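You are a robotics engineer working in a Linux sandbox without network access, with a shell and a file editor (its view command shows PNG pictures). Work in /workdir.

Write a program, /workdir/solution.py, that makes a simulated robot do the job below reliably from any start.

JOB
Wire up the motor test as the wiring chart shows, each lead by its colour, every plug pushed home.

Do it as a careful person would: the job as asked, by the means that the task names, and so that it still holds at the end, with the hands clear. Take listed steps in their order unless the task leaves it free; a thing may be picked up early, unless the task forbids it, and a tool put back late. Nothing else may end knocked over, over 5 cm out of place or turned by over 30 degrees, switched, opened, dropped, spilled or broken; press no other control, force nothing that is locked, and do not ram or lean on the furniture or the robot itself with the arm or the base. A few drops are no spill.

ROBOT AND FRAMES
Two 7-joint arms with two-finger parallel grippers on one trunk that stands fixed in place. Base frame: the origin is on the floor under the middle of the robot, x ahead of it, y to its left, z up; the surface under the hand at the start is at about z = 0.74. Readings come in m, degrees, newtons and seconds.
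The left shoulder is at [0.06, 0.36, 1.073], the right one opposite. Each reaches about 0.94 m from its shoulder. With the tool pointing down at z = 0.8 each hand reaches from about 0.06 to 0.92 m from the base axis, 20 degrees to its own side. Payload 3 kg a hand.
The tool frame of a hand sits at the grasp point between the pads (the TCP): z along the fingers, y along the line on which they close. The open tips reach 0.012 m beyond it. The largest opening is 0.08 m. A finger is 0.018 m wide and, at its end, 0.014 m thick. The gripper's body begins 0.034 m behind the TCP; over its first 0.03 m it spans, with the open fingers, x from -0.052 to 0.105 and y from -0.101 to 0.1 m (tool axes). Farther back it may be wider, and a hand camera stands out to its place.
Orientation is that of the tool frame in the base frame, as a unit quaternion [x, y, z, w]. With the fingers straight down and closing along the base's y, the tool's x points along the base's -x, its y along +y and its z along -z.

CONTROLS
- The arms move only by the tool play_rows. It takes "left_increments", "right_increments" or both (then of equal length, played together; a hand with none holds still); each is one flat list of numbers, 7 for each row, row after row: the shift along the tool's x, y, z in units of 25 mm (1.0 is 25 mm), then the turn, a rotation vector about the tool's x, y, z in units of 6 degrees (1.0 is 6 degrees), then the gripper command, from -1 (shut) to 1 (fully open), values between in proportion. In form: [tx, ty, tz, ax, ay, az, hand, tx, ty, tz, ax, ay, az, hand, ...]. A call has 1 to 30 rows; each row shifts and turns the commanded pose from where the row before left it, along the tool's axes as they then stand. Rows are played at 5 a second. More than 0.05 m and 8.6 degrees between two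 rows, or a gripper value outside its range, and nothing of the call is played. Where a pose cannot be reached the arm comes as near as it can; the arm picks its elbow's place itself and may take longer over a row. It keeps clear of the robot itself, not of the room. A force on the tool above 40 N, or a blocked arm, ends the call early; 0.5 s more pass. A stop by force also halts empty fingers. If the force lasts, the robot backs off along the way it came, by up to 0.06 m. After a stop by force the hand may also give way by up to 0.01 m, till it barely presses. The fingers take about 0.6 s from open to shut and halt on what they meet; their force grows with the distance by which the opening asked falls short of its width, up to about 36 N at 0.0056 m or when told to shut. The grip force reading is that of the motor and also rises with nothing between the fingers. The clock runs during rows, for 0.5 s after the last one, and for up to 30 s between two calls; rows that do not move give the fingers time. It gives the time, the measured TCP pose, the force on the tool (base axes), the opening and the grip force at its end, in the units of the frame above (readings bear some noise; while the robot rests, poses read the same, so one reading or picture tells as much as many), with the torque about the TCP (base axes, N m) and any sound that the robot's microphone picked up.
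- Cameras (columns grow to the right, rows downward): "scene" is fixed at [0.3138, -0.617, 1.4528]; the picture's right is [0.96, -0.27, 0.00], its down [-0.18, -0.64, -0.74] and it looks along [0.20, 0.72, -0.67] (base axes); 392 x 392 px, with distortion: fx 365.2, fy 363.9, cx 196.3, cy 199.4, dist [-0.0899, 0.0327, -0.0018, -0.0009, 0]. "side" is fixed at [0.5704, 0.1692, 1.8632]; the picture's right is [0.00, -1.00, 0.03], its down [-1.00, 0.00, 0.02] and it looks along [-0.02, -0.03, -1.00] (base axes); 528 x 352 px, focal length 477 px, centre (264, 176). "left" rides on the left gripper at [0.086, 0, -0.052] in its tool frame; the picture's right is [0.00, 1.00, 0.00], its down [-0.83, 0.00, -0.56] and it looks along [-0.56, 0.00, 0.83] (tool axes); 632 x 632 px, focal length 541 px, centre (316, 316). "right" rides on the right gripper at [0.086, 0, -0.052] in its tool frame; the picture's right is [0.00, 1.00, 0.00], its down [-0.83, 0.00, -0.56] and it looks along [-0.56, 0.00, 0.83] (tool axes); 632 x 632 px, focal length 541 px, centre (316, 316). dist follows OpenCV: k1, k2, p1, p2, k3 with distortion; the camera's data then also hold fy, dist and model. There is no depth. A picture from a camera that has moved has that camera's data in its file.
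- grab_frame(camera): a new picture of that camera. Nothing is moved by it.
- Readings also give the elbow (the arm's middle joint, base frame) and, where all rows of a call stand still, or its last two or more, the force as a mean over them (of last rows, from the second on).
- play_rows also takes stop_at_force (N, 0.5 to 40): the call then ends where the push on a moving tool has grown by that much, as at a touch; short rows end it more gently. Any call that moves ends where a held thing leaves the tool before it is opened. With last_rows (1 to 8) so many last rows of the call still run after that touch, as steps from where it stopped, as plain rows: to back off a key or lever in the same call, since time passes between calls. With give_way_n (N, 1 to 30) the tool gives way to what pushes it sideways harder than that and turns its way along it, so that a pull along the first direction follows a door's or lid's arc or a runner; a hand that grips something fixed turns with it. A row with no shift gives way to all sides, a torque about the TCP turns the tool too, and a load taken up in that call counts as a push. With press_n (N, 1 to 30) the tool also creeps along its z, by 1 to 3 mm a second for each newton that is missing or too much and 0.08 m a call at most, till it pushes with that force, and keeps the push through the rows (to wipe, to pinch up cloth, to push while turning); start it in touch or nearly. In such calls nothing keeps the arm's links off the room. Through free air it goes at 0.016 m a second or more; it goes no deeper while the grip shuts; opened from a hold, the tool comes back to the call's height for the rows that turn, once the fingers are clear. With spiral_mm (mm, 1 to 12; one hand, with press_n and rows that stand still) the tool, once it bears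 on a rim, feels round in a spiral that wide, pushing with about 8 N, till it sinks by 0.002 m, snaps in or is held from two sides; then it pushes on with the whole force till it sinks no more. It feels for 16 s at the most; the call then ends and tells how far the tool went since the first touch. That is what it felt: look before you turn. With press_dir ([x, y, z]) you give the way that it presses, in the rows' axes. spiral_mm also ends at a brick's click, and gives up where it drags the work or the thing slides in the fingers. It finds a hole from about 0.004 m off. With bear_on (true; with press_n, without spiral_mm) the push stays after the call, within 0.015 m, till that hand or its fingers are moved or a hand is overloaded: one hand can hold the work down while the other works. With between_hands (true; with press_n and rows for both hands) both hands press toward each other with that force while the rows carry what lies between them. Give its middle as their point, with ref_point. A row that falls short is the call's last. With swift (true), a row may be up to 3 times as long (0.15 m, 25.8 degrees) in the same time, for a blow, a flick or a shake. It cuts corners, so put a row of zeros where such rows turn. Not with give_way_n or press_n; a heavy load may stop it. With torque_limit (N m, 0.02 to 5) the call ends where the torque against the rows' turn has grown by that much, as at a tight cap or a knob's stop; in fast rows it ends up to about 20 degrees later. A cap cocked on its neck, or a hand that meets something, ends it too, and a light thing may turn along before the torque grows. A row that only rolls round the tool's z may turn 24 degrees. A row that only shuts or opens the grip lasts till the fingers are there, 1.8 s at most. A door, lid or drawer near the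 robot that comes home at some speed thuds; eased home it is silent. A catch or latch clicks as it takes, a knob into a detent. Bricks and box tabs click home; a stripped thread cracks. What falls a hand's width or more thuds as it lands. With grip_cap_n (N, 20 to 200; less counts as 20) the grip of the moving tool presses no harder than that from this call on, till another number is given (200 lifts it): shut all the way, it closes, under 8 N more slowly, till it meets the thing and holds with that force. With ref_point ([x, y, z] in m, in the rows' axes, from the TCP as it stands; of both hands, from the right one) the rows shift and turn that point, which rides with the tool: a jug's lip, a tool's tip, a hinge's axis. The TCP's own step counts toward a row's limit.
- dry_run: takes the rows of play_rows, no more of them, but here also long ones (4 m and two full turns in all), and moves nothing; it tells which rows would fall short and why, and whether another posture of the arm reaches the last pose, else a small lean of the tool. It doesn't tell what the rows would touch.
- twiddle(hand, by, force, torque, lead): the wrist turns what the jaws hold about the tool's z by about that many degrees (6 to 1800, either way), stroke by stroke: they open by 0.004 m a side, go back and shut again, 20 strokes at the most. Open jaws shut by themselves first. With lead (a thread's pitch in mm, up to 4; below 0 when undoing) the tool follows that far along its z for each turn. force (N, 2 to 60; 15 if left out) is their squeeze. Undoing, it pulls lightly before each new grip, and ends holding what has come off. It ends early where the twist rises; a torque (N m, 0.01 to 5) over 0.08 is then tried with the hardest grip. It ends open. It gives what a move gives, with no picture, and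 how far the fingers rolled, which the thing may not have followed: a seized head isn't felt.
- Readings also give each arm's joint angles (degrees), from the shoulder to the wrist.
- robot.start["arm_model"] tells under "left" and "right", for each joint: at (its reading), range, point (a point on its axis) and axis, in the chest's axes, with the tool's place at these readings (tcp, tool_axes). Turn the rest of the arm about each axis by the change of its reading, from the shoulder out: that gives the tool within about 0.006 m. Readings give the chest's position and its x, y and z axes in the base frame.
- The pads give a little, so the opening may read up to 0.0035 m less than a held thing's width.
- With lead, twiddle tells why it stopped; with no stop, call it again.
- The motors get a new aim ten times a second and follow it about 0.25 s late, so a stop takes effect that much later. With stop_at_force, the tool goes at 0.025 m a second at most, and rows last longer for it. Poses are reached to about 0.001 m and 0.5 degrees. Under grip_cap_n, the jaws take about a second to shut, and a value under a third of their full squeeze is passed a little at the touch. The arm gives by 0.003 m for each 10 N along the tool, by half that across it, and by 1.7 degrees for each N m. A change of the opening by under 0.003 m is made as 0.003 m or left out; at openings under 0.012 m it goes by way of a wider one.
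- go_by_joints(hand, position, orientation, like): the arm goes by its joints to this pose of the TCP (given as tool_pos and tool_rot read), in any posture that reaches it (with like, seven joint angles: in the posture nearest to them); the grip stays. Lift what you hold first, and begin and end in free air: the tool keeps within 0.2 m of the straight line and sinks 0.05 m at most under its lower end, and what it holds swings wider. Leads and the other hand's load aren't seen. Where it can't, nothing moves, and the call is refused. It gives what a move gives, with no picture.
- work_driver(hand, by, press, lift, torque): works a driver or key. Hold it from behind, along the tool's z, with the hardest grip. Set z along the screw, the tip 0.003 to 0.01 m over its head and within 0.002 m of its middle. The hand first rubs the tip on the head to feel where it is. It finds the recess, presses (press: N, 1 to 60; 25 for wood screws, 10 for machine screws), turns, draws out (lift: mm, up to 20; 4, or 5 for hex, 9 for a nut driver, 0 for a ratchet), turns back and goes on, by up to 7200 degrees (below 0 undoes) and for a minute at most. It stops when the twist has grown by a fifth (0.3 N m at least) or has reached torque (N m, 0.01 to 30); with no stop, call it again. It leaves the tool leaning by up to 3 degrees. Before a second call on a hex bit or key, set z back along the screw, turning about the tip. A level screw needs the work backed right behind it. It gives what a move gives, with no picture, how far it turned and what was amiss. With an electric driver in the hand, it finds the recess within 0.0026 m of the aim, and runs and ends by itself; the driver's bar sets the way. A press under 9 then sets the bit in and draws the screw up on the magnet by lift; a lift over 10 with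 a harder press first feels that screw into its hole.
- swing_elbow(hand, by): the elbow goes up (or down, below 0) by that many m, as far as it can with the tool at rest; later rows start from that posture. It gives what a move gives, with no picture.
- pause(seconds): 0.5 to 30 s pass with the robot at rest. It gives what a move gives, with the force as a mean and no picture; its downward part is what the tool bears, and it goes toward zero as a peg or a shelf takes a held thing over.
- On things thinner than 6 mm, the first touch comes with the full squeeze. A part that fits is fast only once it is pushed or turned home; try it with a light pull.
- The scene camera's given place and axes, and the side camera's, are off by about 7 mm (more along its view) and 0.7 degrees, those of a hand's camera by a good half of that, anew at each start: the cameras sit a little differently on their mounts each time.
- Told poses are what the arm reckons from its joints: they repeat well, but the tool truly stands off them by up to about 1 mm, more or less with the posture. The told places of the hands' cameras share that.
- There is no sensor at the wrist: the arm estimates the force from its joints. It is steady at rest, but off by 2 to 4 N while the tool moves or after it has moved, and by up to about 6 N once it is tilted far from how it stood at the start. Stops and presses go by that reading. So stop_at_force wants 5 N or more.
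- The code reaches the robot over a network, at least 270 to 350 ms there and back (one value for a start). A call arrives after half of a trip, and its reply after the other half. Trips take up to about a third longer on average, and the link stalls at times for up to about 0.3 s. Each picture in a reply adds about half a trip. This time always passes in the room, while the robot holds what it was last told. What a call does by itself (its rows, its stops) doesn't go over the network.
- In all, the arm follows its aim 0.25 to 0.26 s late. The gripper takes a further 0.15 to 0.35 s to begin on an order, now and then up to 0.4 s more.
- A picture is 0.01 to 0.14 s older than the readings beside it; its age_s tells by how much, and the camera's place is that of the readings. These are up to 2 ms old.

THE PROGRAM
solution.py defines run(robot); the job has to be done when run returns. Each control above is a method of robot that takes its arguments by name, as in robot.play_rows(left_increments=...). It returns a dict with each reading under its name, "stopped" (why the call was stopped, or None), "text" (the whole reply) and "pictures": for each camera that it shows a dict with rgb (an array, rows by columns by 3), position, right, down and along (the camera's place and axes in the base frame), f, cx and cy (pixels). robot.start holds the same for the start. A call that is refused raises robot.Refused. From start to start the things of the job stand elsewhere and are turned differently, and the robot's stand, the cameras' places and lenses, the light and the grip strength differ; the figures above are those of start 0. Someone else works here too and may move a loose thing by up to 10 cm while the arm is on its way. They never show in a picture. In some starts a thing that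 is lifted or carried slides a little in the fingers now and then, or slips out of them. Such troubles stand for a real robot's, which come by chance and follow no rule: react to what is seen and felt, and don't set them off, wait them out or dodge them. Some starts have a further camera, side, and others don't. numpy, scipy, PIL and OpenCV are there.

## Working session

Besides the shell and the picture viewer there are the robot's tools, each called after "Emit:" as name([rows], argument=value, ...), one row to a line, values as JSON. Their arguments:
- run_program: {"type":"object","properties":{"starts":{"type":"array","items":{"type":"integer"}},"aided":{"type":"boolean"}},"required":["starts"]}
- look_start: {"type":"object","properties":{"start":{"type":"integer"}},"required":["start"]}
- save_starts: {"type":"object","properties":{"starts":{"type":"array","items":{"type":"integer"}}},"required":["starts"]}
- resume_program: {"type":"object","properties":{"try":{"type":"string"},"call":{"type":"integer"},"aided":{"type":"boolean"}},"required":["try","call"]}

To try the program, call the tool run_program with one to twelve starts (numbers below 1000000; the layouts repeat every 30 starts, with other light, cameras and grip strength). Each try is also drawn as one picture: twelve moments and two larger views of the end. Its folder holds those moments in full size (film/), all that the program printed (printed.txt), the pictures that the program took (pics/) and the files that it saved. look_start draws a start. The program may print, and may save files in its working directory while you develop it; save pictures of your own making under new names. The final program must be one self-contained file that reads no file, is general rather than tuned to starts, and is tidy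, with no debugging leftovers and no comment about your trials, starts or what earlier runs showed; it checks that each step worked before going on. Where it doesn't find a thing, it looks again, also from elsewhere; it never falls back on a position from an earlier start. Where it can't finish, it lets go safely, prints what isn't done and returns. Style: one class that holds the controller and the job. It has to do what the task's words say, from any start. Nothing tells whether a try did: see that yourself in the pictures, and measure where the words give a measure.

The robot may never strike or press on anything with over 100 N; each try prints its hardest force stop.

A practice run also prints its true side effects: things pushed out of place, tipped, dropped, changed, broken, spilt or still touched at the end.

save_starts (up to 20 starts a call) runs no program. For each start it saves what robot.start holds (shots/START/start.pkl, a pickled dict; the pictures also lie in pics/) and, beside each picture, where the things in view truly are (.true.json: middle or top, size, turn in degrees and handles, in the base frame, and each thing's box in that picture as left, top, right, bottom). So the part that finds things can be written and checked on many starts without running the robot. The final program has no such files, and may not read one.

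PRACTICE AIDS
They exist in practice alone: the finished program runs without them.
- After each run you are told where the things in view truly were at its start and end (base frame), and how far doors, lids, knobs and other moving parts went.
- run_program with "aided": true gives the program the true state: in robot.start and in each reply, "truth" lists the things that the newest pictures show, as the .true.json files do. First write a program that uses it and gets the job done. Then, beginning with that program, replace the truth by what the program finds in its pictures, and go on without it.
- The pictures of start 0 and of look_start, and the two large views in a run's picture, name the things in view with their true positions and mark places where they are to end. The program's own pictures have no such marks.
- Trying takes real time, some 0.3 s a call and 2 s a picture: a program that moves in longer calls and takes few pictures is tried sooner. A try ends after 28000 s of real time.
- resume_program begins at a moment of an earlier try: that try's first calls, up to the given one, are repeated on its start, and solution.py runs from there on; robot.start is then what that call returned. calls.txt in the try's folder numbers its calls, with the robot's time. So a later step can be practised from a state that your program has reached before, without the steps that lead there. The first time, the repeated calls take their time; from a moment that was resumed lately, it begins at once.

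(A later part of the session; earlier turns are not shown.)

```bash
cd /workdir; cat src/a_head.py src/b_motion.py
```

```text
"""Wires up the motor test as its wiring chart shows.

The hand cameras find the boxes, the leads and the chart. Each plug is picked off the table across
its barrel, turned in the air till it points along the fingers (the other hand holds its pin
meanwhile), aimed at its socket by sight and touch, and pressed home.

Lengths are in metres, angles in degrees. A hand's attitude is (yaw, roll, tilt) from "fingers down,
camera toward the robot". A plug is placed by the middle of its barrel's front face and by its axis,
which points to the tip of the pin.
"""
from itertools import combinations, product
from types import SimpleNamespace as Thing

import cv2
import numpy as np
from scipy.optimize import least_squares, minimize
from scipy.spatial import cKDTree
from scipy.spatial.transform import Rotation

SIDE = {"left": 1, "right": -1}
OTHER = {"left": "right", "right": "left"}
UP = np.array([0.0, 0.0, 1.0])
DOWN = np.diag([-1.0, 1.0, -1.0])
CAMERA_PLACE = np.array([0.0864, 0.0, -0.052])
CAMERA_AXIS = np.array([-0.5627, 0.0, 0.8267])
TABLE = 0.74
WORKTOP = (0.2, 0.88, -0.7, 0.75)
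RADIUS, BARREL, PIN = 0.006, 0.028, 0.014
LYING = TABLE + RADIUS
BITE = 0.0092           # how far beyond the TCP a barrel is taken from the table
PROUD = 0.021           # how far beyond the TCP a barrel's face stands for plugging
HANG = 0.47             # from the TCP down to the tip of a lead's other plug
REACH = 0.785           # from the shoulder, with the fingers down
WRIST = 0.21            # from the wrist to the TCP
TURNING_HEIGHT = 1.03
MOVING_COST = 14        # of moving a plug before it is lifted; an easy grasp costs about 1

# Spots on a plug's outline: how far ahead of the barrel's face, the radius there, the angle round
# the axis, and the way that the edge faces (0 sideways, 1 ahead, -1 back).
OUTLINE = {
    "sides": [(-length, RADIUS, side * 90, 0) for side in (-1, 1) for length in np.linspace(0.001, 0.026, 12)],
    "face": [(0, RADIUS, side * angle, 1) for side in (-1, 1) for angle in range(24, 70, 7)],
    "back": [(-BARREL, 0.0058, side * angle, -1) for side in (-1, 1) for angle in (44, 52, 60, 68)],
    "pin": [(length, min(0.00183, 0.001 + 0.3 * (PIN - length)), side * 90, 0)
            for side in (-1, 1) for length in np.linspace(0.0005, 0.0135, 14)],
    "tip": [(PIN, 0.0009, angle, 1) for angle in (-45, -20, 1, 20, 45)]}
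SPOTS = np.concatenate(list(OUTLINE.values()))
PARTS = np.array([part for part, spots in OUTLINE.items() for _ in spots])
ON_PIN = SPOTS[:, 0] > 0

# Colours as chroma, (r - g, g - b) / (r + g + b), once the table is balanced to WOOD_RGB.
WOOD_RGB = np.array([1.25, 1.0, 0.675])
WOOD = np.array([0.082, 0.108])
LEADS = {"black": (0.02, 0.03), "red": (0.47, 0.045), "yellow": (0.105, 0.295),
         "blue": (-0.125, -0.215), "green": (-0.29, 0.245), "purple": (0.17, -0.21)}
# Paints of the boxes: chroma, and brightness as a share of the table's.
PAINTS = {"blue": (-0.13, -0.22, 0.6), "cream": (0.02, 0.07, 1.6), "black": (0.02, 0.03, 0.3),
          "brown": (0.17, 0.05, 0.5), "grey": (-0.015, 0.0, 0.95), "white": (0.015, 0.04, 1.7),
          "red": (0.47, 0.02, 0.8), "brass": (0.11, 0.24, 1.1), "wood": (*WOOD, 0.9)}
# Boxes in their own axes, x away from the reader. Areas are (x0, x1, y0, y1).
METER = dict(top=0.791, body=(-0.022, 0.1, -0.051, 0.051), humps=[],
             marks=[("white", (0.037, 0.097, -0.043, 0.043))],
             sockets={"NEG": (0, 0.028, "black"), "POS": (0, -0.028, "red")})
BOXES = {
    "supply": dict(top=0.811, paint="blue", body=(-0.025, 0.101, -0.069, 0.069),
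                   humps=[(0.827, (0.045, 0.073, -0.052, -0.024))],
                   marks=[("black", (0.047, 0.071, -0.049, -0.027))],
                   sockets={"NEG": (0, 0.035, "black"), "POS": (0, -0.035, "red")}),
    "switch": dict(top=0.791, paint="cream", body=(-0.025, 0.082, -0.044, 0.044),
                   humps=[(0.805, (0.036, 0.06, -0.016, 0.016))],
                   marks=[("black", (0.039, 0.057, -0.013, 0.013)),
                          ("red", (0.042, 0.057, -0.001, 0.01))],
                   sockets={"IN": (0, 0.024, "brass"), "OUT": (0, -0.024, "brass")}),
    "ammeter": dict(METER, paint="black"),
    "voltmeter": dict(METER, paint="brown"),
    "stand": dict(top=0.773, paint="grey", body=(-0.054, 0.064, -0.121, 0.121), marks=[],
                  humps=[(0.825, (-0.02, 0.031, -0.06, 0.045))],
                  sockets={"A": (0.03, 0.095, "brass"), "B": (0.03, -0.095, "brass"),
                           "C": (-0.03, 0.095, "brass"), "D": (-0.03, -0.095, "brass")}),
}
GROUNDS = sorted({TABLE, *(box["top"] for box in BOXES.values())})
BACK_ROW = ["supply NEG", "supply POS", "switch IN", "switch OUT", "ammeter NEG", "ammeter POS"]


class Setback(Exception):
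    """A step did not work."""


class Slid(Setback):
    """A held plug is not where it was thought to be."""


def unit(vector):
    return vector / (np.linalg.norm(vector, axis=-1, keepdims=True) + 1e-12)


def span(a, b):
    """Distance between two places as seen from above."""
    return float(np.hypot(a[0] - b[0], a[1] - b[1]))


def heading(angle):
    return np.array([np.cos(np.radians(angle)), np.sin(np.radians(angle)), 0.0])


def bearing(vector):
    return float(np.degrees(np.arctan2(vector[1], vector[0])))


def wrap(angle):
    return (angle + 180) % 360 - 180


def turned(yaw, roll=0.0, tilt=0.0):
    return Rotation.from_euler("ZXY", [yaw, roll, tilt], degrees=True).as_matrix()


def tool_axes(attitude):
    return turned(*attitude) @ DOWN


def goal(place, attitude, opening=None, step=0.045):
    return Thing(place=np.array(place, float), attitude=np.array(attitude, float),
                 opening=opening, step=step)


def lattice(xs, ys, z=0.0):
    x, y = np.meshgrid(xs, ys, indexing="ij")
    return np.stack([x, y, np.full(x.shape, z)], -1)


def within(points, area):
    x, y = points[..., 0], points[..., 1]
    return (x > area[0]) & (x < area[1]) & (y > area[2]) & (y < area[3])


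def pixels(view, points):
    local = (points - view.place) @ view.axes
    return local[..., :2] / np.maximum(local[..., 2:], 1e-3) * view.focal + view.centre


def on_plane(view, pixel, point, normal=UP):
    ray = view.axes @ np.append((np.asarray(pixel) - view.centre) / view.focal, 1.0)
    return view.place + ray * ((point - view.place) @ normal) / (ray @ normal)


def sample(image, where):
    """The image's values at pixel places of any shape; zero outside."""
    flat = np.asarray(where, "f4").reshape(-1, 2)
    padded = np.pad(flat, ((0, -len(flat) % 1024), (0, 0))).reshape(-1, 1024, 2)
    values = cv2.remap(image, padded, None, cv2.INTER_LINEAR)
    return values.reshape((-1,) + image.shape[2:])[:len(flat)].reshape(
        np.shape(where)[:-1] + image.shape[2:])


def blur(image, sigma):
    return cv2.GaussianBlur(np.asarray(image, "f4"), (0, 0), sigma)


def peaks(score, count, apart):
    """Indices of the highest separate maxima."""
    score = score.copy()
    for _ in range(count):
        i, j = np.unravel_index(score.argmax(), score.shape)
        yield i, j
        score[max(i - apart, 0):i + apart, max(j - apart, 0):j + apart] = -np.inf


class Wiring:
    """The controller of both arms, and the job."""

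    def __init__(self, robot):
        self.robot = robot
        self.state = robot.start
        self.opening = {hand: self.width(hand) for hand in SIDE}
        self.cameras = {}
        self.boxes = {}
        self.chart = {}
        self.overview = []
        self.surveyed = False
        self.doubted = set()
        self.home = {}
        self.held = {}
        self.laid = {}
        self.cables = {}
        self.snags = {}
        self.clutter = np.zeros((0, 3))
        self.tall = np.zeros((0, 3))
        self.used_spots = {colour: [] for colour in LEADS}
        self.misses = []
        self.tip_error = dict.fromkeys(SIDE, 0.002)
        self.stuck = set()

    # ------------------------------------------------------------------ moving

    def place(self, hand):
        return np.array(self.state[hand + "_tool_pos"], float)

    def axes(self, hand):
        return Rotation.from_quat(self.state[hand + "_tool_rot"]).as_matrix()

    def attitude(self, hand):
        yaw, roll, tilt = Rotation.from_matrix(self.axes(hand) @ DOWN).as_euler("ZXY", degrees=True)
        return np.array([self.wrist_yaw(hand, yaw), roll, tilt])

    def width(self, hand):
        return self.state[hand + "_opening"]

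    def force(self, hand):
        return np.array(self.state[hand + "_ft_force"], float)

    @staticmethod
    def wrist_yaw(hand, yaw):
        """The same yaw, counted the way round that the wrist can turn."""
        return SIDE[hand] * ((SIDE[hand] * yaw + 237.5) % 360 - 237.5)

    @staticmethod
    def shoulder(hand):
        return np.array([0.06, 0.36 * SIDE[hand], 1.073])

    def yaw_range(self, hand, place):
        """The inward yaws that the wrist allows with the fingers down."""
        swing = -SIDE[hand] * bearing(place - self.shoulder(hand))
        return max(-192 - swing, -232), min(102 - swing, 117)

    def reaches(self, hand, place, yaw=None):
        low, high = self.yaw_range(hand, place)
        return (0.31 < span(place, self.shoulder(hand)) < REACH
                and (yaw is None or low <= SIDE[hand] * self.wrist_yaw(hand, yaw) <= high))

    def row(self, hand, shift=(0, 0, 0), turn=(0, 0, 0)):
        return [*(np.asarray(shift) / 0.025), *(np.asarray(turn) / 6), self.opening[hand] / 0.04 - 1]

    def rows_to(self, hand, goals):
        place, attitude, axes, rows = self.place(hand), self.attitude(hand), self.axes(hand), []
        for target in goals:
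            if target.opening is not None:
                self.opening[hand] = target.opening
            shift, turn = target.place - place, target.attitude - attitude
            angle = np.hypot(turn[0], turn[2]) + abs(turn[1])
            count = max(1, int(np.ceil(max(np.linalg.norm(shift) / target.step, angle / 8.3))))
            for k in range(1, count + 1):
                new = tool_axes(attitude + turn * k / count)
                rows.append(self.row(hand, axes.T @ shift / count,
                                     Rotation.from_matrix(axes.T @ new).as_rotvec(degrees=True)))
                axes = new
            place, attitude = target.place, target.attitude
        return rows

    def take_in(self, reply):
        """Keeps the readings; the sound of a plug that pops out, or of a fall, calls for a new survey."""
        self.state = reply
        if any(sound in str(reply.get("heard")) for sound in ("pop", "thud")):
            note("HEARD", reply["heard"])  #D
            self.surveyed = False

    def play(self, rows, settle=0, **options):
        """Plays the rows of one hand or both; tells whether all of them ran."""
        count = max(len(some) for some in rows.values()) + settle
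        rows = {hand: some + [self.row(hand)] * (count - len(some)) for hand, some in rows.items()}
        for first in range(0, count, 30):
            flat = {hand + "_increments": [float(v) for row in some[first:first + 30] for v in row]
                    for hand, some in rows.items()}
            try:
                self.take_in(self.robot.play_rows(**flat, **options))
            except self.robot.Refused as refusal:
                raise Setback(f"a move was refused: {refusal}") from None
            if self.state["stopped"]:
                note("STOP", self.state["stopped"][:260])  #D
                return False
        return True

    def move(self, plan, settle=0, **options):
        """Takes each hand in the plan through its goals; tells whether all arrived."""
        ran = self.play({hand: self.rows_to(hand, goals) for hand, goals in plan.items()},
                        settle, **options)
        for hand, goals in plan.items():  #D
            note("   move", hand, goals[-1].place, goals[-1].attitude.round(), "err", ((self.place(hand) - goals[-1].place) * 1000).round(1), "F", self.force(hand), "w", self.width(hand), "q", np.round(self.state[hand + "_joint angles"]).astype(int))  #D
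        return ran and all(self.is_at(hand, goals[-1]) for hand, goals in plan.items())

    def is_at(self, hand, target):
        return (np.linalg.norm(self.place(hand) - target.place) < 0.012
                and np.abs(self.attitude(hand) - target.attitude).max() < 3)

    def must_move(self, plan, settle=0):
        if not self.move(plan, settle):
            raise Setback("an arm did not get where it was sent")

    def set_fingers(self, hand, opening):
        self.opening[hand] = opening
        self.play({hand: [self.row(hand)] * 2})
        if opening == 0 and self.state[hand + "_grasp_force"] < 15:
            self.play({hand: [self.row(hand)] * 3})
        note("   fingers", hand, opening, self.width(hand), self.state[hand + "_grasp_force"])  #D
        return self.width(hand)

    def aloft(self, hand, target, height=0.97):
        """Goals that take a hand up, over and down to the target."""
        here, goals = self.place(hand), []
        if span(here, target.place) > 0.03 or np.abs(self.attitude(hand) - target.attitude).max() > 15:
            if here[2] < height - 0.02:
                goals.append(goal([*here[:2], height], self.attitude(hand)))
            if target.place[2] < height:
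                goals.append(goal([*target.place[:2], height], target.attitude, target.opening))
        return goals + [target]

    @staticmethod
    def parking(hand):
        """Where a hand waits, out of the other one's way and turned so that it can help."""
        return goal([0.42, 0.48 * SIDE[hand], 1.1], (-90 * SIDE[hand], 0, 0))

    def twists(self, hand, target):
        """Whether rows to this goal would roll the upper arm far from its posture with the elbow up."""
        return (abs(self.state[hand + "_joint angles"][2]) > 22
                or abs(target.attitude[0] - self.attitude(hand)[0]) > 60)

    def swing_to(self, hand, target):
        """Goes by the joints to a goal in free air, into the posture with the elbow up."""
        swing = -SIDE[hand] * bearing(target.place - self.shoulder(hand))
        try:
            self.take_in(self.robot.go_by_joints(
                hand=hand, position=target.place.tolist(),
                orientation=Rotation.from_matrix(tool_axes(target.attitude)).as_quat().tolist(),
                like=[swing, 0, 0, 130, 0, 50, float(swing + SIDE[hand] * target.attitude[0])]))
            note("   swing", hand, target.place, target.attitude.round(), np.round(self.state[hand + "_joint angles"]).astype(int), self.state["stopped"])  #D
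        except self.robot.Refused as refusal:
            note("SWING REFUSED", hand, target.place, target.attitude, refusal)  #D
            return False
        return self.is_at(hand, target)

    def untwist(self, hand):
        """Lifts a hand and brings it into an easy posture."""
        self.rise(hand, 0.97)
        easy = goal(self.place(hand), (35 * SIDE[hand], 0, 0))
        if self.twists(hand, easy):
            self.swing_to(hand, easy)

    def rise(self, hand, height):
        here = self.place(hand)
        if here[2] < height - 0.02:
            self.move({hand: [goal([*here[:2], height], self.attitude(hand), step=0.03)]})

    def send(self, hand, target, by_joints=False):
        """Sends a hand through free air to a goal; tells whether it arrived."""
        for stuck in (False, True):
            if stuck or by_joints or self.twists(hand, target):
                self.rise(hand, 0.97)
                self.swing_to(hand, goal([*target.place[:2], max(target.place[2], 0.97)], target.attitude))
            if (self.is_at(hand, target) and target.opening is None) or self.move({hand: self.aloft(hand, target)}):
                return True
        return False

    def visit(self, hand, target):
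        """Sends one hand out of the way and the other to a goal; tells whether that one arrived."""
        parking = self.parking(OTHER[hand])
        self.send(OTHER[hand], parking, not self.is_at(OTHER[hand], parking))
        return self.send(hand, target)

    def clear_hands(self):
        for hand in sorted(SIDE, key=lambda hand: -SIDE[hand] * self.place(hand)[1]):
            self.send(hand, goal(self.parking(hand).place, (0, 0, 0)))

    @staticmethod
    def viewpoint(point, distance, yaw=0.0, tilt=22.0, opening=0.044):
        axes = tool_axes((yaw, 0, tilt))
        return goal(point - axes @ (CAMERA_AXIS * distance + CAMERA_PLACE), (yaw, 0, tilt), opening)
```

```bash
cd /workdir; sed -n 1,420p src/d_job.py
```

```text
    # ------------------------------------------------------------------ survey

    def photograph(self, targets):
        """Sends hands to viewpoints and takes a picture with each."""
        if any(self.twists(hand, target) for hand, target in targets.items()):
            self.clear_hands()
        self.move({hand: self.aloft(hand, target) for hand, target in targets.items()})
        return [self.snapshot(hand) for hand in targets]

    def survey(self):
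        """Looks over the table and notes where the boxes, the leads and the loose plugs are."""
        shots, self.overview = [], []
        for x, ys, tilt in ((0.62, (0.47, -0.36), 22), (0.68, (0.24, -0.1), 22), (0.53, (0.2, -0.14), 3),
                            (0.41, (0.4, -0.12), 22)):
            shots += self.photograph({hand: self.viewpoint(np.array([x, y, LYING]), 0.5, tilt=tilt)
                                      for hand, y in zip(SIDE, ys)})
        if not self.cameras:
            self.cameras = {hand: self.calibrate([s for s in shots if s.hand == hand]) for hand in SIDE}
        self.overview = [self.develop(shot) for shot in shots]
        further = [(0.6, 0.17), (0.74, 0.3), (0.55, 0.33)]
        while not self.find_boxes(self.overview):
            if not further:
                raise Setback("the boxes were not found")
            x, y = further.pop(0)
            self.overview += map(self.develop, self.photograph(
                {hand: self.viewpoint(np.array([x, y - 0.34 * (hand == "right"), LYING]), 0.46, tilt=12)
                 for hand in SIDE}))
        self.map_table()
        if not self.chart:
            self.consult_chart()
        self.snags = {colour: self.find_snag(colour) for colour in LEADS if self.anchor(colour) is None}
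        self.surveyed = True

    def consult_chart(self):
        foot = np.mean([self.socket(name) for name in BACK_ROW], 0) + [0.2, 0, 0.07]
        for hand, shift, distance in (("left", 0, 0.52), ("right", 0, 0.52), ("left", 0.06, 0.46),
                                      ("right", -0.06, 0.58)):
            self.visit(hand, self.viewpoint(foot + [0, shift, 0], distance, -12 * SIDE[hand], -12))
            self.chart = self.read_chart(self.look(hand), foot)
            note(self.chart)  #D
            if self.chart:
                return
        raise Setback("the wiring chart could not be read")

    def occupied(self, plane):
        """The places of a level grid where all views that show them show something broad that is not wood."""
        seen, bare = np.zeros((2, *plane.shape[:2]), bool)
        for view in self.overview:
            where = pixels(view, plane)
            shown, tones = sample(view.free * self.off_solids(view), where) > 0.99, sample(view.tones, where)
            wooden = (np.linalg.norm(tones[..., :2] - WOOD, axis=2) < 0.045) & (tones[..., 2] > -0.5)
            cores = cv2.blur((shown & ~wooden).astype("f4"), (11, 11)) > 0.78
            seen |= shown
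            bare |= shown & (cv2.dilate(cores.astype("u1"), np.ones((11, 11))) == 0)
        return seen & ~bare

    def map_table(self):
        """Notes where there is clutter or no table, what may be in a palm's way, and where each lead lies."""
        floor = lattice(np.arange(0.12, 0.92, 0.002), np.arange(-0.62, 0.72, 0.002), TABLE)
        low, *high = (self.occupied(floor + UP * height) for height in (0, 0.05, 0.07))
        tall = np.any(high, 0)
        self.clutter, self.tall = (floor[::3, ::3][mask[::3, ::3]] for mask in (low | tall, tall))
        dyed = np.zeros((len(LEADS), *low.shape), bool)
        for view in self.overview:
            where, shown = pixels(view, floor), view.free * self.off_solids(view)
            dyed |= [sample(self.share(view, colour) * shown, where) > 0.3 for colour in LEADS]
        self.cables = {colour: floor[mask & ~low] for colour, mask in zip(LEADS, dyed)}

    def find_snag(self, colour):
        """If a lead may run under boxes: their names, their side, and a place there from which to lift it."""
        for plug in self.sight_plugs(self.overview, colour, 0.3):
            cable, places = self.cables[colour], {}
            cable = cable[within((cable - plug.front) @ turned(bearing(plug.axis)), (-0.29, 0, -0.13, 0.13))]
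            side = np.sign(plug.front[1] - np.mean([box.place[1] for box in self.boxes.values()]))
            for name, box in self.boxes.items():
                x0, x1, _, y1 = BOXES[name]["body"]
                local = (cable - box.place) @ turned(box.yaw) * [1, side, 1]
                if within(local, (x0 - 0.014, x1 + 0.014, 0, y1 + 0.014)).sum() > 3:
                    places[name] = self.on_box(box, (x0 + x1) / 2, side * (y1 + 0.06))
            if places:
                return Thing(boxes=set(places), side=side, place=max(places.values(), key=lambda p: p[0]))
        return None

    def under_stand(self, colour):
        """Whether the stand may be on this lead, and is still bare, so that a hand can raise it."""
        return not self.home and bool(self.snags.get(colour)) and "stand" in self.snags[colour].boxes

    # ------------------------------------------------------------------ room for the hands

    def solids(self):
        """The boxes and the seated plugs as (origin, yaw, area, top)."""
        for name, box in self.boxes.items():
            for top, area in [(BOXES[name]["top"], BOXES[name]["body"])] + BOXES[name]["humps"]:
                yield box.place, box.yaw, area, top
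        for name in self.home:
            place = self.socket(name)
            yield place, 0, (-0.007, 0.007, -0.007, 0.007), place[2] + 0.042

    def gap(self, points):
        """Distance from each point to the nearest solid, sideways or down."""
        least = np.full(points.shape[:-1], 1.0)
        for origin, yaw, (x0, x1, y0, y1), top in self.solids():
            x, y, _ = np.moveaxis((points - origin) @ turned(yaw), -1, 0)
            beside = np.hypot(np.maximum(np.maximum(x0 - x, x - x1), 0), np.maximum(np.maximum(y0 - y, y - y1), 0))
            least = np.minimum(least, np.where(beside > 0, np.maximum(beside, points[..., 2] - top),
                                               points[..., 2] - top))
        return least

    @staticmethod
    def hand_points(place, attitude, opening):
        """Points on the underside of a hand: fingers first, then palm, bracket and camera."""
        fingers = [(x, side * (opening / 2 + y), z) for x in (-0.009, 0.009) for side in (-1, 1)
                   for y, z in ((0, 0.012), (0.013, 0.011), (0.018, -0.008), (0.026, -0.025))]
        palm = [(x, y, z) for y in np.linspace(-0.1, 0.1, 21)
                for x, z in ((-0.012, -0.034), (0.012, -0.034), (-0.024, -0.05), (0.024, -0.05))]
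        rest = [(x, y, z) for y in (-0.016, 0, 0.016) for x, z in (
            (-0.052, -0.046), (-0.03, -0.046), (0.09, -0.048), (0.072, -0.06), (0.106, -0.072))]
        return place + np.array(fingers + palm + rest) @ tool_axes(attitude).T

    @staticmethod
    def nearest(points, others):
        """Distance from each point to the nearest of the others, as seen from above."""
        return cKDTree(others[:, :2]).query(points[..., :2])[0] if len(others) else np.ones(points.shape[:-1])

    def stretch(self, hand, name):
        return span(self.socket(name), self.shoulder(hand))

    def serves(self, hand, name):
        """Whether a hand reaches a socket upright, or is as near to it as the other one and can lean."""
        return self.stretch(hand, name) < max(REACH, self.stretch(OTHER[hand], name) + 0.015)

    def slants(self, hand, name):
        """The best and the greatest slant of a plug for this socket; below zero, the hand leans and reaches farther."""
        most = np.clip(np.degrees((REACH + 0.005 - self.stretch(hand, name)) / WRIST), -14, 18)
        return min(most - 8, 0), most

    def plugging_yaw(self, hand, name, anchor):
        """The yaw in which a hand has room at a socket and lets the cable fall clear of the others.

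        The cable leaves by the hand's back, which should face the robot and the lead's other end.
        """
        low, high = self.yaw_range(hand, self.socket(name))

        def cost(yaw):
            home = self.over(hand, self.socket(name), -PIN, yaw)
            room = self.gap(self.hand_points(home.place, home.attitude, 0.024)[16:]).min()
            wrist = home.place - WRIST * tool_axes(home.attitude)[:, 2]
            away = abs(wrap(yaw - bearing(anchor - home.place)))
            return (1e4 * (max(0.008 - room, 0) + max(span(wrist, self.shoulder(hand)) - REACH - 0.005, 0))
                    + 0.06 * abs(SIDE[hand] * yaw - 60) + 0.3 * abs(wrap(yaw - 180))
                    + 0.4 * span(anchor, home.place) * away + 0.5 * max(away - 110, 0))

        return min(SIDE[hand] * np.arange(max(low + 15, -200), high - 5, 5), key=cost)

    @staticmethod
    def turning_place(hand, wish):
        """The place nearest to the wish in which both wrists can do their part in turning a plug."""
        x = np.clip(wish[0], 0.44, 0.55)
        return np.array([x, SIDE[hand] * np.clip(SIDE[hand] * wish[1], 0.4 - 0.62 * x, 0.28), TURNING_HEIGHT])

    def free_spot(self, hand, colour, anchor, sockets):
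        """Open table within the cable's reach of the anchor, from where a hand can serve a socket.

        A plug that lands there may be dragged some way toward the anchor, and needs room there too.
        """
        spots = lattice(np.arange(0.3, 0.8, 0.02), np.arange(-0.42, 0.48, 0.02), LYING).reshape(-1, 3)
        lying = [points for other, points in self.cables.items() if other != colour]
        room = np.minimum(self.gap(spots * [1, 1, 0]), self.nearest(spots, self.clutter) + 0.005)
        apart = self.nearest(spots, np.concatenate(lying + [np.zeros((0, 3))]))
        ways = unit((anchor - spots) * [1, 1, 0])
        dragged = spots + 0.07 * ways
        palms = dragged[:, None] + np.cross(ways, UP)[:, None] * np.linspace(-0.1, 0.1, 11)[:, None] + UP * 0.046
        cramped = np.maximum(0.05 - self.gap(dragged * [1, 1, 0]), 0) + 0.02 * (self.gap(palms).min(1) < 0)
        takers = [h for h in SIDE if any(self.serves(h, name) for name in sockets)]

        def strain(taker, spot):
            low, high = self.yaw_range(taker, spot)
            yaw = SIDE[taker] * self.wrist_yaw(taker, bearing(anchor - spot))
            return (150 * max(span(spot, self.shoulder(taker)) - 0.7, 0) + 0.2 * max(low + 25 - yaw, yaw + 25 - high, 0)
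                    + 100 * max(-0.2 - SIDE[taker] * spot[1], 0))

        def cost(k):
            spot, length = spots[k], span(spots[k], anchor)
            turning = self.turning_place(hand, spot + 0.17 * ways[k])
            return (100 * max(0.11 - room[k], 0) + 200 * max(0.07 - room[k], 0) + 60 * max(0.06 - apart[k], 0)
                    + 100 * cramped[k] + 200 * max(length - 0.32, 0) + 5 * abs(length - 0.24)
                    + 50 * max(0.32 - spot[0], 0) + 200 * max(span(spot, turning) - 0.23, 0)
                    + min(25, *(strain(taker, spot) for taker in takers))
                    + sum(4 for used in self.used_spots[colour] if span(used, spot) < 0.05)
                    + 200 * max(abs(span(spot, self.shoulder(hand)) - 0.49) - 0.15, 0))

        best = min(range(len(spots)), key=cost)
        note("spot", spots[best], "cost %.1f room %.3f apart %.3f anchor %.3f cramped %.3f" % (cost(best), room[best], apart[best], span(spots[best], anchor), cramped[best]))  #D
        return spots[best]

    # ------------------------------------------------------------------ picking up

    def open_sockets(self, colour):
        return [name for name in self.chart[colour] if name not in self.home]

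    def anchor(self, colour):
        """Where the other end of a lead is: in its socket, or where it was laid."""
        seated = [name for name in self.chart[colour] if name in self.home]
        return self.socket(seated[0]) if seated else self.laid.get(colour)

    def sight_plugs(self, views, colour, least=0.4, grounds=(TABLE,)):
        """The loose plugs of a colour that the views show at least so clearly, each once."""
        plugs = [plug for view, ground in product(views, grounds) for plug in self.plugs_in(view, colour, ground)]
        kept = []
        for plug in sorted(plugs, key=lambda p: -p.score):
            if (plug.score > least and any(self.reaches(hand, plug.front) for hand in SIDE)
                    and all(span(self.middle(plug), self.middle(other)) > 0.02 for other in kept)):
                kept.append(plug)
        return kept[:len(self.open_sockets(colour))]

    @staticmethod
    def middle(plug):
        return plug.front - plug.axis * BARREL / 2

    def hindrances(self, plug):
        """Gives a function that rates what lies on or beside a lead where the pads take it, and where they land."""
        view = plug.view
        others = np.max([self.share(view, colour) for colour in LEADS if colour != plug.colour], 0)
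        anything = np.maximum(others, self.share(view, plug.colour))
        bulk = cv2.blur(anything, (round(0.009 * view.focal / np.linalg.norm(view.place - plug.front)),) * 2)

        def seen(image, middle, angle, xs, ys):
            spots = lattice(np.arange(*xs, 0.002), np.arange(*ys, 0.002)) @ turned(angle).T
            return sample(image, pixels(view, middle + np.array([spots, -spots])))

        def rate(middle, angle, run_up, skew, opening):
            across = seen(others, middle + UP * 0.004, angle, (-0.01, 0.011), (-0.004, 0.005)).mean()
            beside = seen(anything, middle, angle, (-0.01, 0.011), (0.009, opening / 2 + 0.015)).mean((1, 2)).max()
            length = 0.014 + 0.006 * (run_up > 0)
            under = seen(bulk, middle + (run_up + 0.014 - length) * heading(angle), angle + skew,
                         (-length, length), (opening / 2, opening / 2 + 0.019)).max()
            return 150 * max(across - 0.03, 0) + 3 * beside + 40 * max(under - 0.75, 0)

        return rate

    def barrel_grasps(self, plug, hindrance):
        """Ways to lift a plug. One that is not direct only serves to lay it elsewhere."""
        sockets, snag, angle = self.open_sockets(plug.colour), self.snags.get(plug.colour), bearing(plug.axis)
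        stretches = {hand: min(self.stretch(hand, name) for name in sockets) for hand in SIDE}
        for slide, run_up, toll, skews in ((0, 0, 0, 4), (-0.004, 0, 0.8, 4), (0, 0.04, 3, 2), (0, 0.06, 4, 2),
                                           (0, -0.045, 8, 2)):
            for skew in 12 * np.arange(-skews, skews + 1):
                middle, opening = self.middle(plug) + plug.axis * slide, 0.02 + 0.0003 * abs(skew) + 4e-6 * skew ** 2
                basic = (toll + hindrance(middle, angle, run_up, skew, opening)
                         + abs(skew) / 12 * (1 + 2 * bool(run_up)) + (skew / 30) ** 2)
                for hand, flip, roll in product(SIDE, (0, 180), (0, -3, 3, -6, 6)):
                    attitude = np.array([self.wrist_yaw(hand, angle + 180 + flip + skew), roll, 0])
                    direct = not (flip or snag) and any(self.serves(hand, name) for name in sockets)
                    cost = (basic + abs(roll) / 4 + 7 * (not direct) + 2 * bool(flip)
                            + 10 * bool(snag and snag.side != SIDE[hand])
                            + 100 * direct * max(stretches[hand] - max(0.73, min(stretches.values())), 0))
                    place = middle - tool_axes(attitude)[:, 2] * BITE
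                    yield Thing(kind="lift", hand=hand, landing=place + run_up * plug.axis, place=place,
                                attitude=attitude, opening=opening, direct=direct, cost=cost)

    def prospects(self, plug, places):
        """What it costs to move a plug along the table to each of these places."""
        middle, anchor = self.middle(plug), self.anchor(plug.colour)
        barred = self.gap(np.linspace(middle, places, 6)[1:]).min(0) < 0
        taut = 0 if anchor is None else np.maximum(self.nearest(places, anchor[None]) - 0.36, 0)
        lacks = (np.maximum(0.08 - self.gap(places * [1, 1, 0]), 0) + np.maximum(0.09 - self.nearest(places, self.clutter), 0)
                 + np.maximum(0.06 - self.nearest(places, middle[None]), 0))
        return MOVING_COST + 30 * bool(self.snags.get(plug.colour)) + 200 * (barred + lacks + 2 * taut)

    def tows(self, plug, hindrance):
        """Ways to pinch the cable behind a plug and draw the plug out by it."""
        middle = self.middle(plug)
        shifts = np.array([length * heading(angle) for length in (0.05, 0.08, 0.12) for angle in range(0, 360, 15)])
        for tail, point, angle in self.follow_cable(plug):
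            landing = np.append(point[:2], plug.ground + 0.0125)
            ways = (landing + shifts - middle) * [1, 1, 0]
            pulls = np.maximum(np.linalg.norm(ways, axis=1, keepdims=True) - tail, 0)
            costs = self.prospects(plug, middle + pulls * unit(ways)) + 20 * np.linalg.norm(shifts, axis=1)
            for skew in range(-45, 46, 15):
                opening = 0.02 + 0.0003 * abs(skew)
                toll = 40 * abs(tail - 0.05) + abs(skew) / 10 + hindrance(point, angle, 0, skew, opening)
                for k, hand, flip in product(np.argsort(costs)[:9:4], SIDE, (0, 180)):
                    yield Thing(kind="tow", hand=hand, landing=landing, place=landing + shifts[k] + UP * 0.012,
                                attitude=np.array([self.wrist_yaw(hand, angle + flip + skew), 0, 0]),
                                opening=opening, cost=costs[k] + toll)

    def shoves(self, plug, hindrance):
        """Ways to push a plug along a box, or away from it, with the fingers shut."""
        middle = self.middle(plug)
        toll = 2 + hindrance(middle, bearing(plug.axis), 0, 0, 0.02) / 4
        box = min(self.boxes.values(), key=lambda box: span(self.on_box(box, 0.03, 0), middle))
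        for angle, length in product(box.yaw + np.arange(0, 360, 15), (0.03, 0.06, 0.09)):
            way, across = heading(angle), heading(angle + 90)
            lead = 0.022 + 0.024 * abs(way @ plug.axis)
            cost = self.prospects(plug, middle[None] + way * (length + lead - 0.008))[0] + toll + 20 * length
            for aside, tilt, flip, hand in product((0, -0.005, 0.005, -0.01, 0.01), (0, -20, 20), (-90, 90), SIDE):
                attitude = np.array([self.wrist_yaw(hand, angle + flip), 0, tilt])
                point = middle + aside * across - tool_axes(attitude)[:, 2] * (BITE + 0.0015)
                yield Thing(kind="shove", hand=hand, landing=point - lead * way, place=point + length * way,
                            attitude=attitude, opening=0.0, cost=cost + 400 * abs(aside) + abs(tilt) / 20)

    def easiest(self, plug):
        """The easiest way to lift a plug, or else to move it, if a hand has room for any."""
        hindrance = self.hindrances(plug)
        best = self.cheapest(plug, self.barrel_grasps(plug, hindrance), None)
        if best is None or best.cost > MOVING_COST:
            best = self.cheapest(plug, [*self.tows(plug, hindrance), *self.shoves(plug, hindrance)], best)
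        return best

    def cheapest(self, plug, ways, best):
        """Adds to each way the cost of reach, room and earlier misses; gives the best."""
        low, tall = (points[np.abs(self.nearest(points, self.middle(plug)[None]) - 0.17) < width]
                     for points, width in ((self.clutter, 0.15), (self.tall, 0.135)))
        for way in sorted(ways, key=lambda way: way.cost):
            hand, travel, way.plug = way.hand, span(way.landing, way.place), plug
            places = np.linspace(way.landing, way.place, 1 + int(np.ceil(travel / 0.035)))
            way.cost += (5 * (1 - plug.score) + 2 * span(way.place, self.shoulder(hand))
                         + 100 * max(-0.25 - SIDE[hand] * way.place[1], 0))
            if (best and way.cost > best.cost) or not all(self.reaches(hand, p, way.attitude[0]) for p in places):
                continue
            points = places[:, None] + self.hand_points(np.zeros(3), way.attitude, way.opening)
            gaps = self.gap(points)
            room = min(gaps[:, :16].min() - 0.001, gaps[:, 16:].min())
            if room < -0.001:
                continue
            near = np.clip(1.2 - self.nearest(points, tall).min(0) / 0.016, 0, 1)
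            brush = sum(part.max() for part in np.array_split(near, 6))
            way.cost += (1500 * max(0.004 - room, 0) + brush * (30 if travel else 10)
                         + 5 * (self.nearest(points[:, :16], low).min() < 0.004))
            for miss in self.misses:
                alike = (span(miss.landing, way.landing) < 0.012) * (1 + (np.abs(miss.attitude - way.attitude).max() < 10))
                way.cost += (1 + 5 * alike) * (span(miss.place, way.place) < 0.012)
            best = way if best is None or way.cost < best.cost else best
        return best

    def remember_miss(self, grasp):
        self.misses.append(Thing(landing=grasp.landing, place=grasp.place, attitude=grasp.attitude))

    def best_grasp(self, plugs):
        """The easiest grasp; of a lead that runs under a box, the outer plug is preferred."""
        snag = plugs and self.snags.get(plugs[0].colour)
        outer = max(plugs, key=lambda plug: snag.side * self.middle(plug)[1]) if snag else None
        return min(filter(None, map(self.easiest, plugs)), default=None,
                   key=lambda way: way.cost - 12 * (way.plug is outer))

    def search(self, colour):
        """Looks over the table, first where the lead is expected, till a plug can be taken."""
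        expected = self.laid.get(colour)
        spots = [(0.45, 0.22), (0.45, -0.12), (0.66, 0.42), (0.66, -0.32), (0.7, 0.05), (0.4, 0.5), (0.4, -0.4)]
        if expected is not None:
            spots = [expected[:2] + [0.04, 0]] + sorted(spots, key=lambda spot: span(spot, expected))
        views, sockets = [], self.open_sockets(colour)
        for spot in spots:
            hand = min(SIDE, key=lambda h: (SIDE[h] * spot[1] < -0.2, min(self.stretch(h, name) for name in sockets)))
            self.visit(hand, self.viewpoint(np.array([*spot, LYING]), 0.4, tilt=15))
            views.append(self.look(hand))
            plugs = self.sight_plugs(views, colour)
            grasp = self.best_grasp(plugs)
            if grasp and (grasp.cost < 11 or len(plugs) == len(sockets)):
                return grasp
        grasp = grasp or self.best_grasp(self.sight_plugs(views, colour, 0.25, GROUNDS))
        if grasp is None:
            raise Setback(f"no {colour} plug could be found and taken")
        return grasp

    def approach(self, colour):
        """Brings a hand over a loose plug of this colour and gives the grasp, as seen from there."""
        seen = self.sight_plugs(self.overview, colour) if colour in self.cables else []
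        grasp, lost, view = self.best_grasp(seen) or self.search(colour), None, None
        for attempt in range(5):
            hand, aim = grasp.hand, grasp
            hover = goal((aim.place if aim.kind == "lift" else aim.landing) + UP * 0.1, (aim.attitude[0], 0, 0), aim.opening)
            if not self.visit(hand, hover):
                self.remember_miss(aim)
                raise Setback(f"the hand did not get over the {colour} plug")
            if aim.kind != "lift" or (attempt > 1 and aim.plug.view is view):
                return aim
            view = self.look(hand)
            grasp = self.best_grasp(self.sight_plugs([view], colour) or [
                plug for plug in self.plugs_in(view, colour, aim.plug.ground)
                if span(self.middle(plug), self.middle(aim.plug)) < 0.012])
            if grasp is None and lost and span(lost.place, aim.place) < 0.012:
                return aim
            if grasp is None:
                self.remember_miss(aim)
                grasp, lost = self.search(colour), aim
            elif (grasp.hand == hand and grasp.kind == "lift" and span(grasp.place, hover.place) < 0.05
                  and abs(grasp.attitude[0] - hover.attitude[0]) < 50):
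                return grasp
        raise Setback(f"the {colour} plug did not stay in sight")

    def creep(self, hand, target):
        """Moves gently to a goal; tells whether nothing was in the way."""
        for _ in range(2):
            self.move({hand: [goal(target.place, target.attitude, step=0.005)]}, stop_at_force=10)
            if np.linalg.norm(self.place(hand) - target.place) < 0.0025:
                return True
        return False

    def take(self, grasp):
        """Comes down, goes along the table if the grasp asks for it, and tells whether it then holds a barrel.

        A run-up to a plug shoves aside what lies close to it.
        """
        hand, height = grasp.hand, 0.07 if self.nearest(grasp.landing, self.tall) < 0.14 else 0.035
        self.must_move({hand: [goal(grasp.landing + UP * height, grasp.attitude, grasp.opening)]})
        if not self.creep(hand, goal(grasp.landing, grasp.attitude)):
            return False
        if grasp.kind == "tow":
            self.set_fingers(hand, 0.0015)
            self.move({hand: [goal(grasp.landing + UP * 0.012, grasp.attitude, step=0.006)]})
        arrived = span(grasp.landing, grasp.place) == 0 or self.creep(hand, grasp)
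        if grasp.kind == "lift" and arrived and 0.008 < self.set_fingers(hand, 0) < 0.0128:
            return True
        self.set_fingers(hand, max(grasp.opening, self.width(hand) + 0.012))
        return False

    def pick(self, colour):
        """Lifts a loose plug of this colour off the table and gives the grasp."""
        grasp = self.approach(colour)
```

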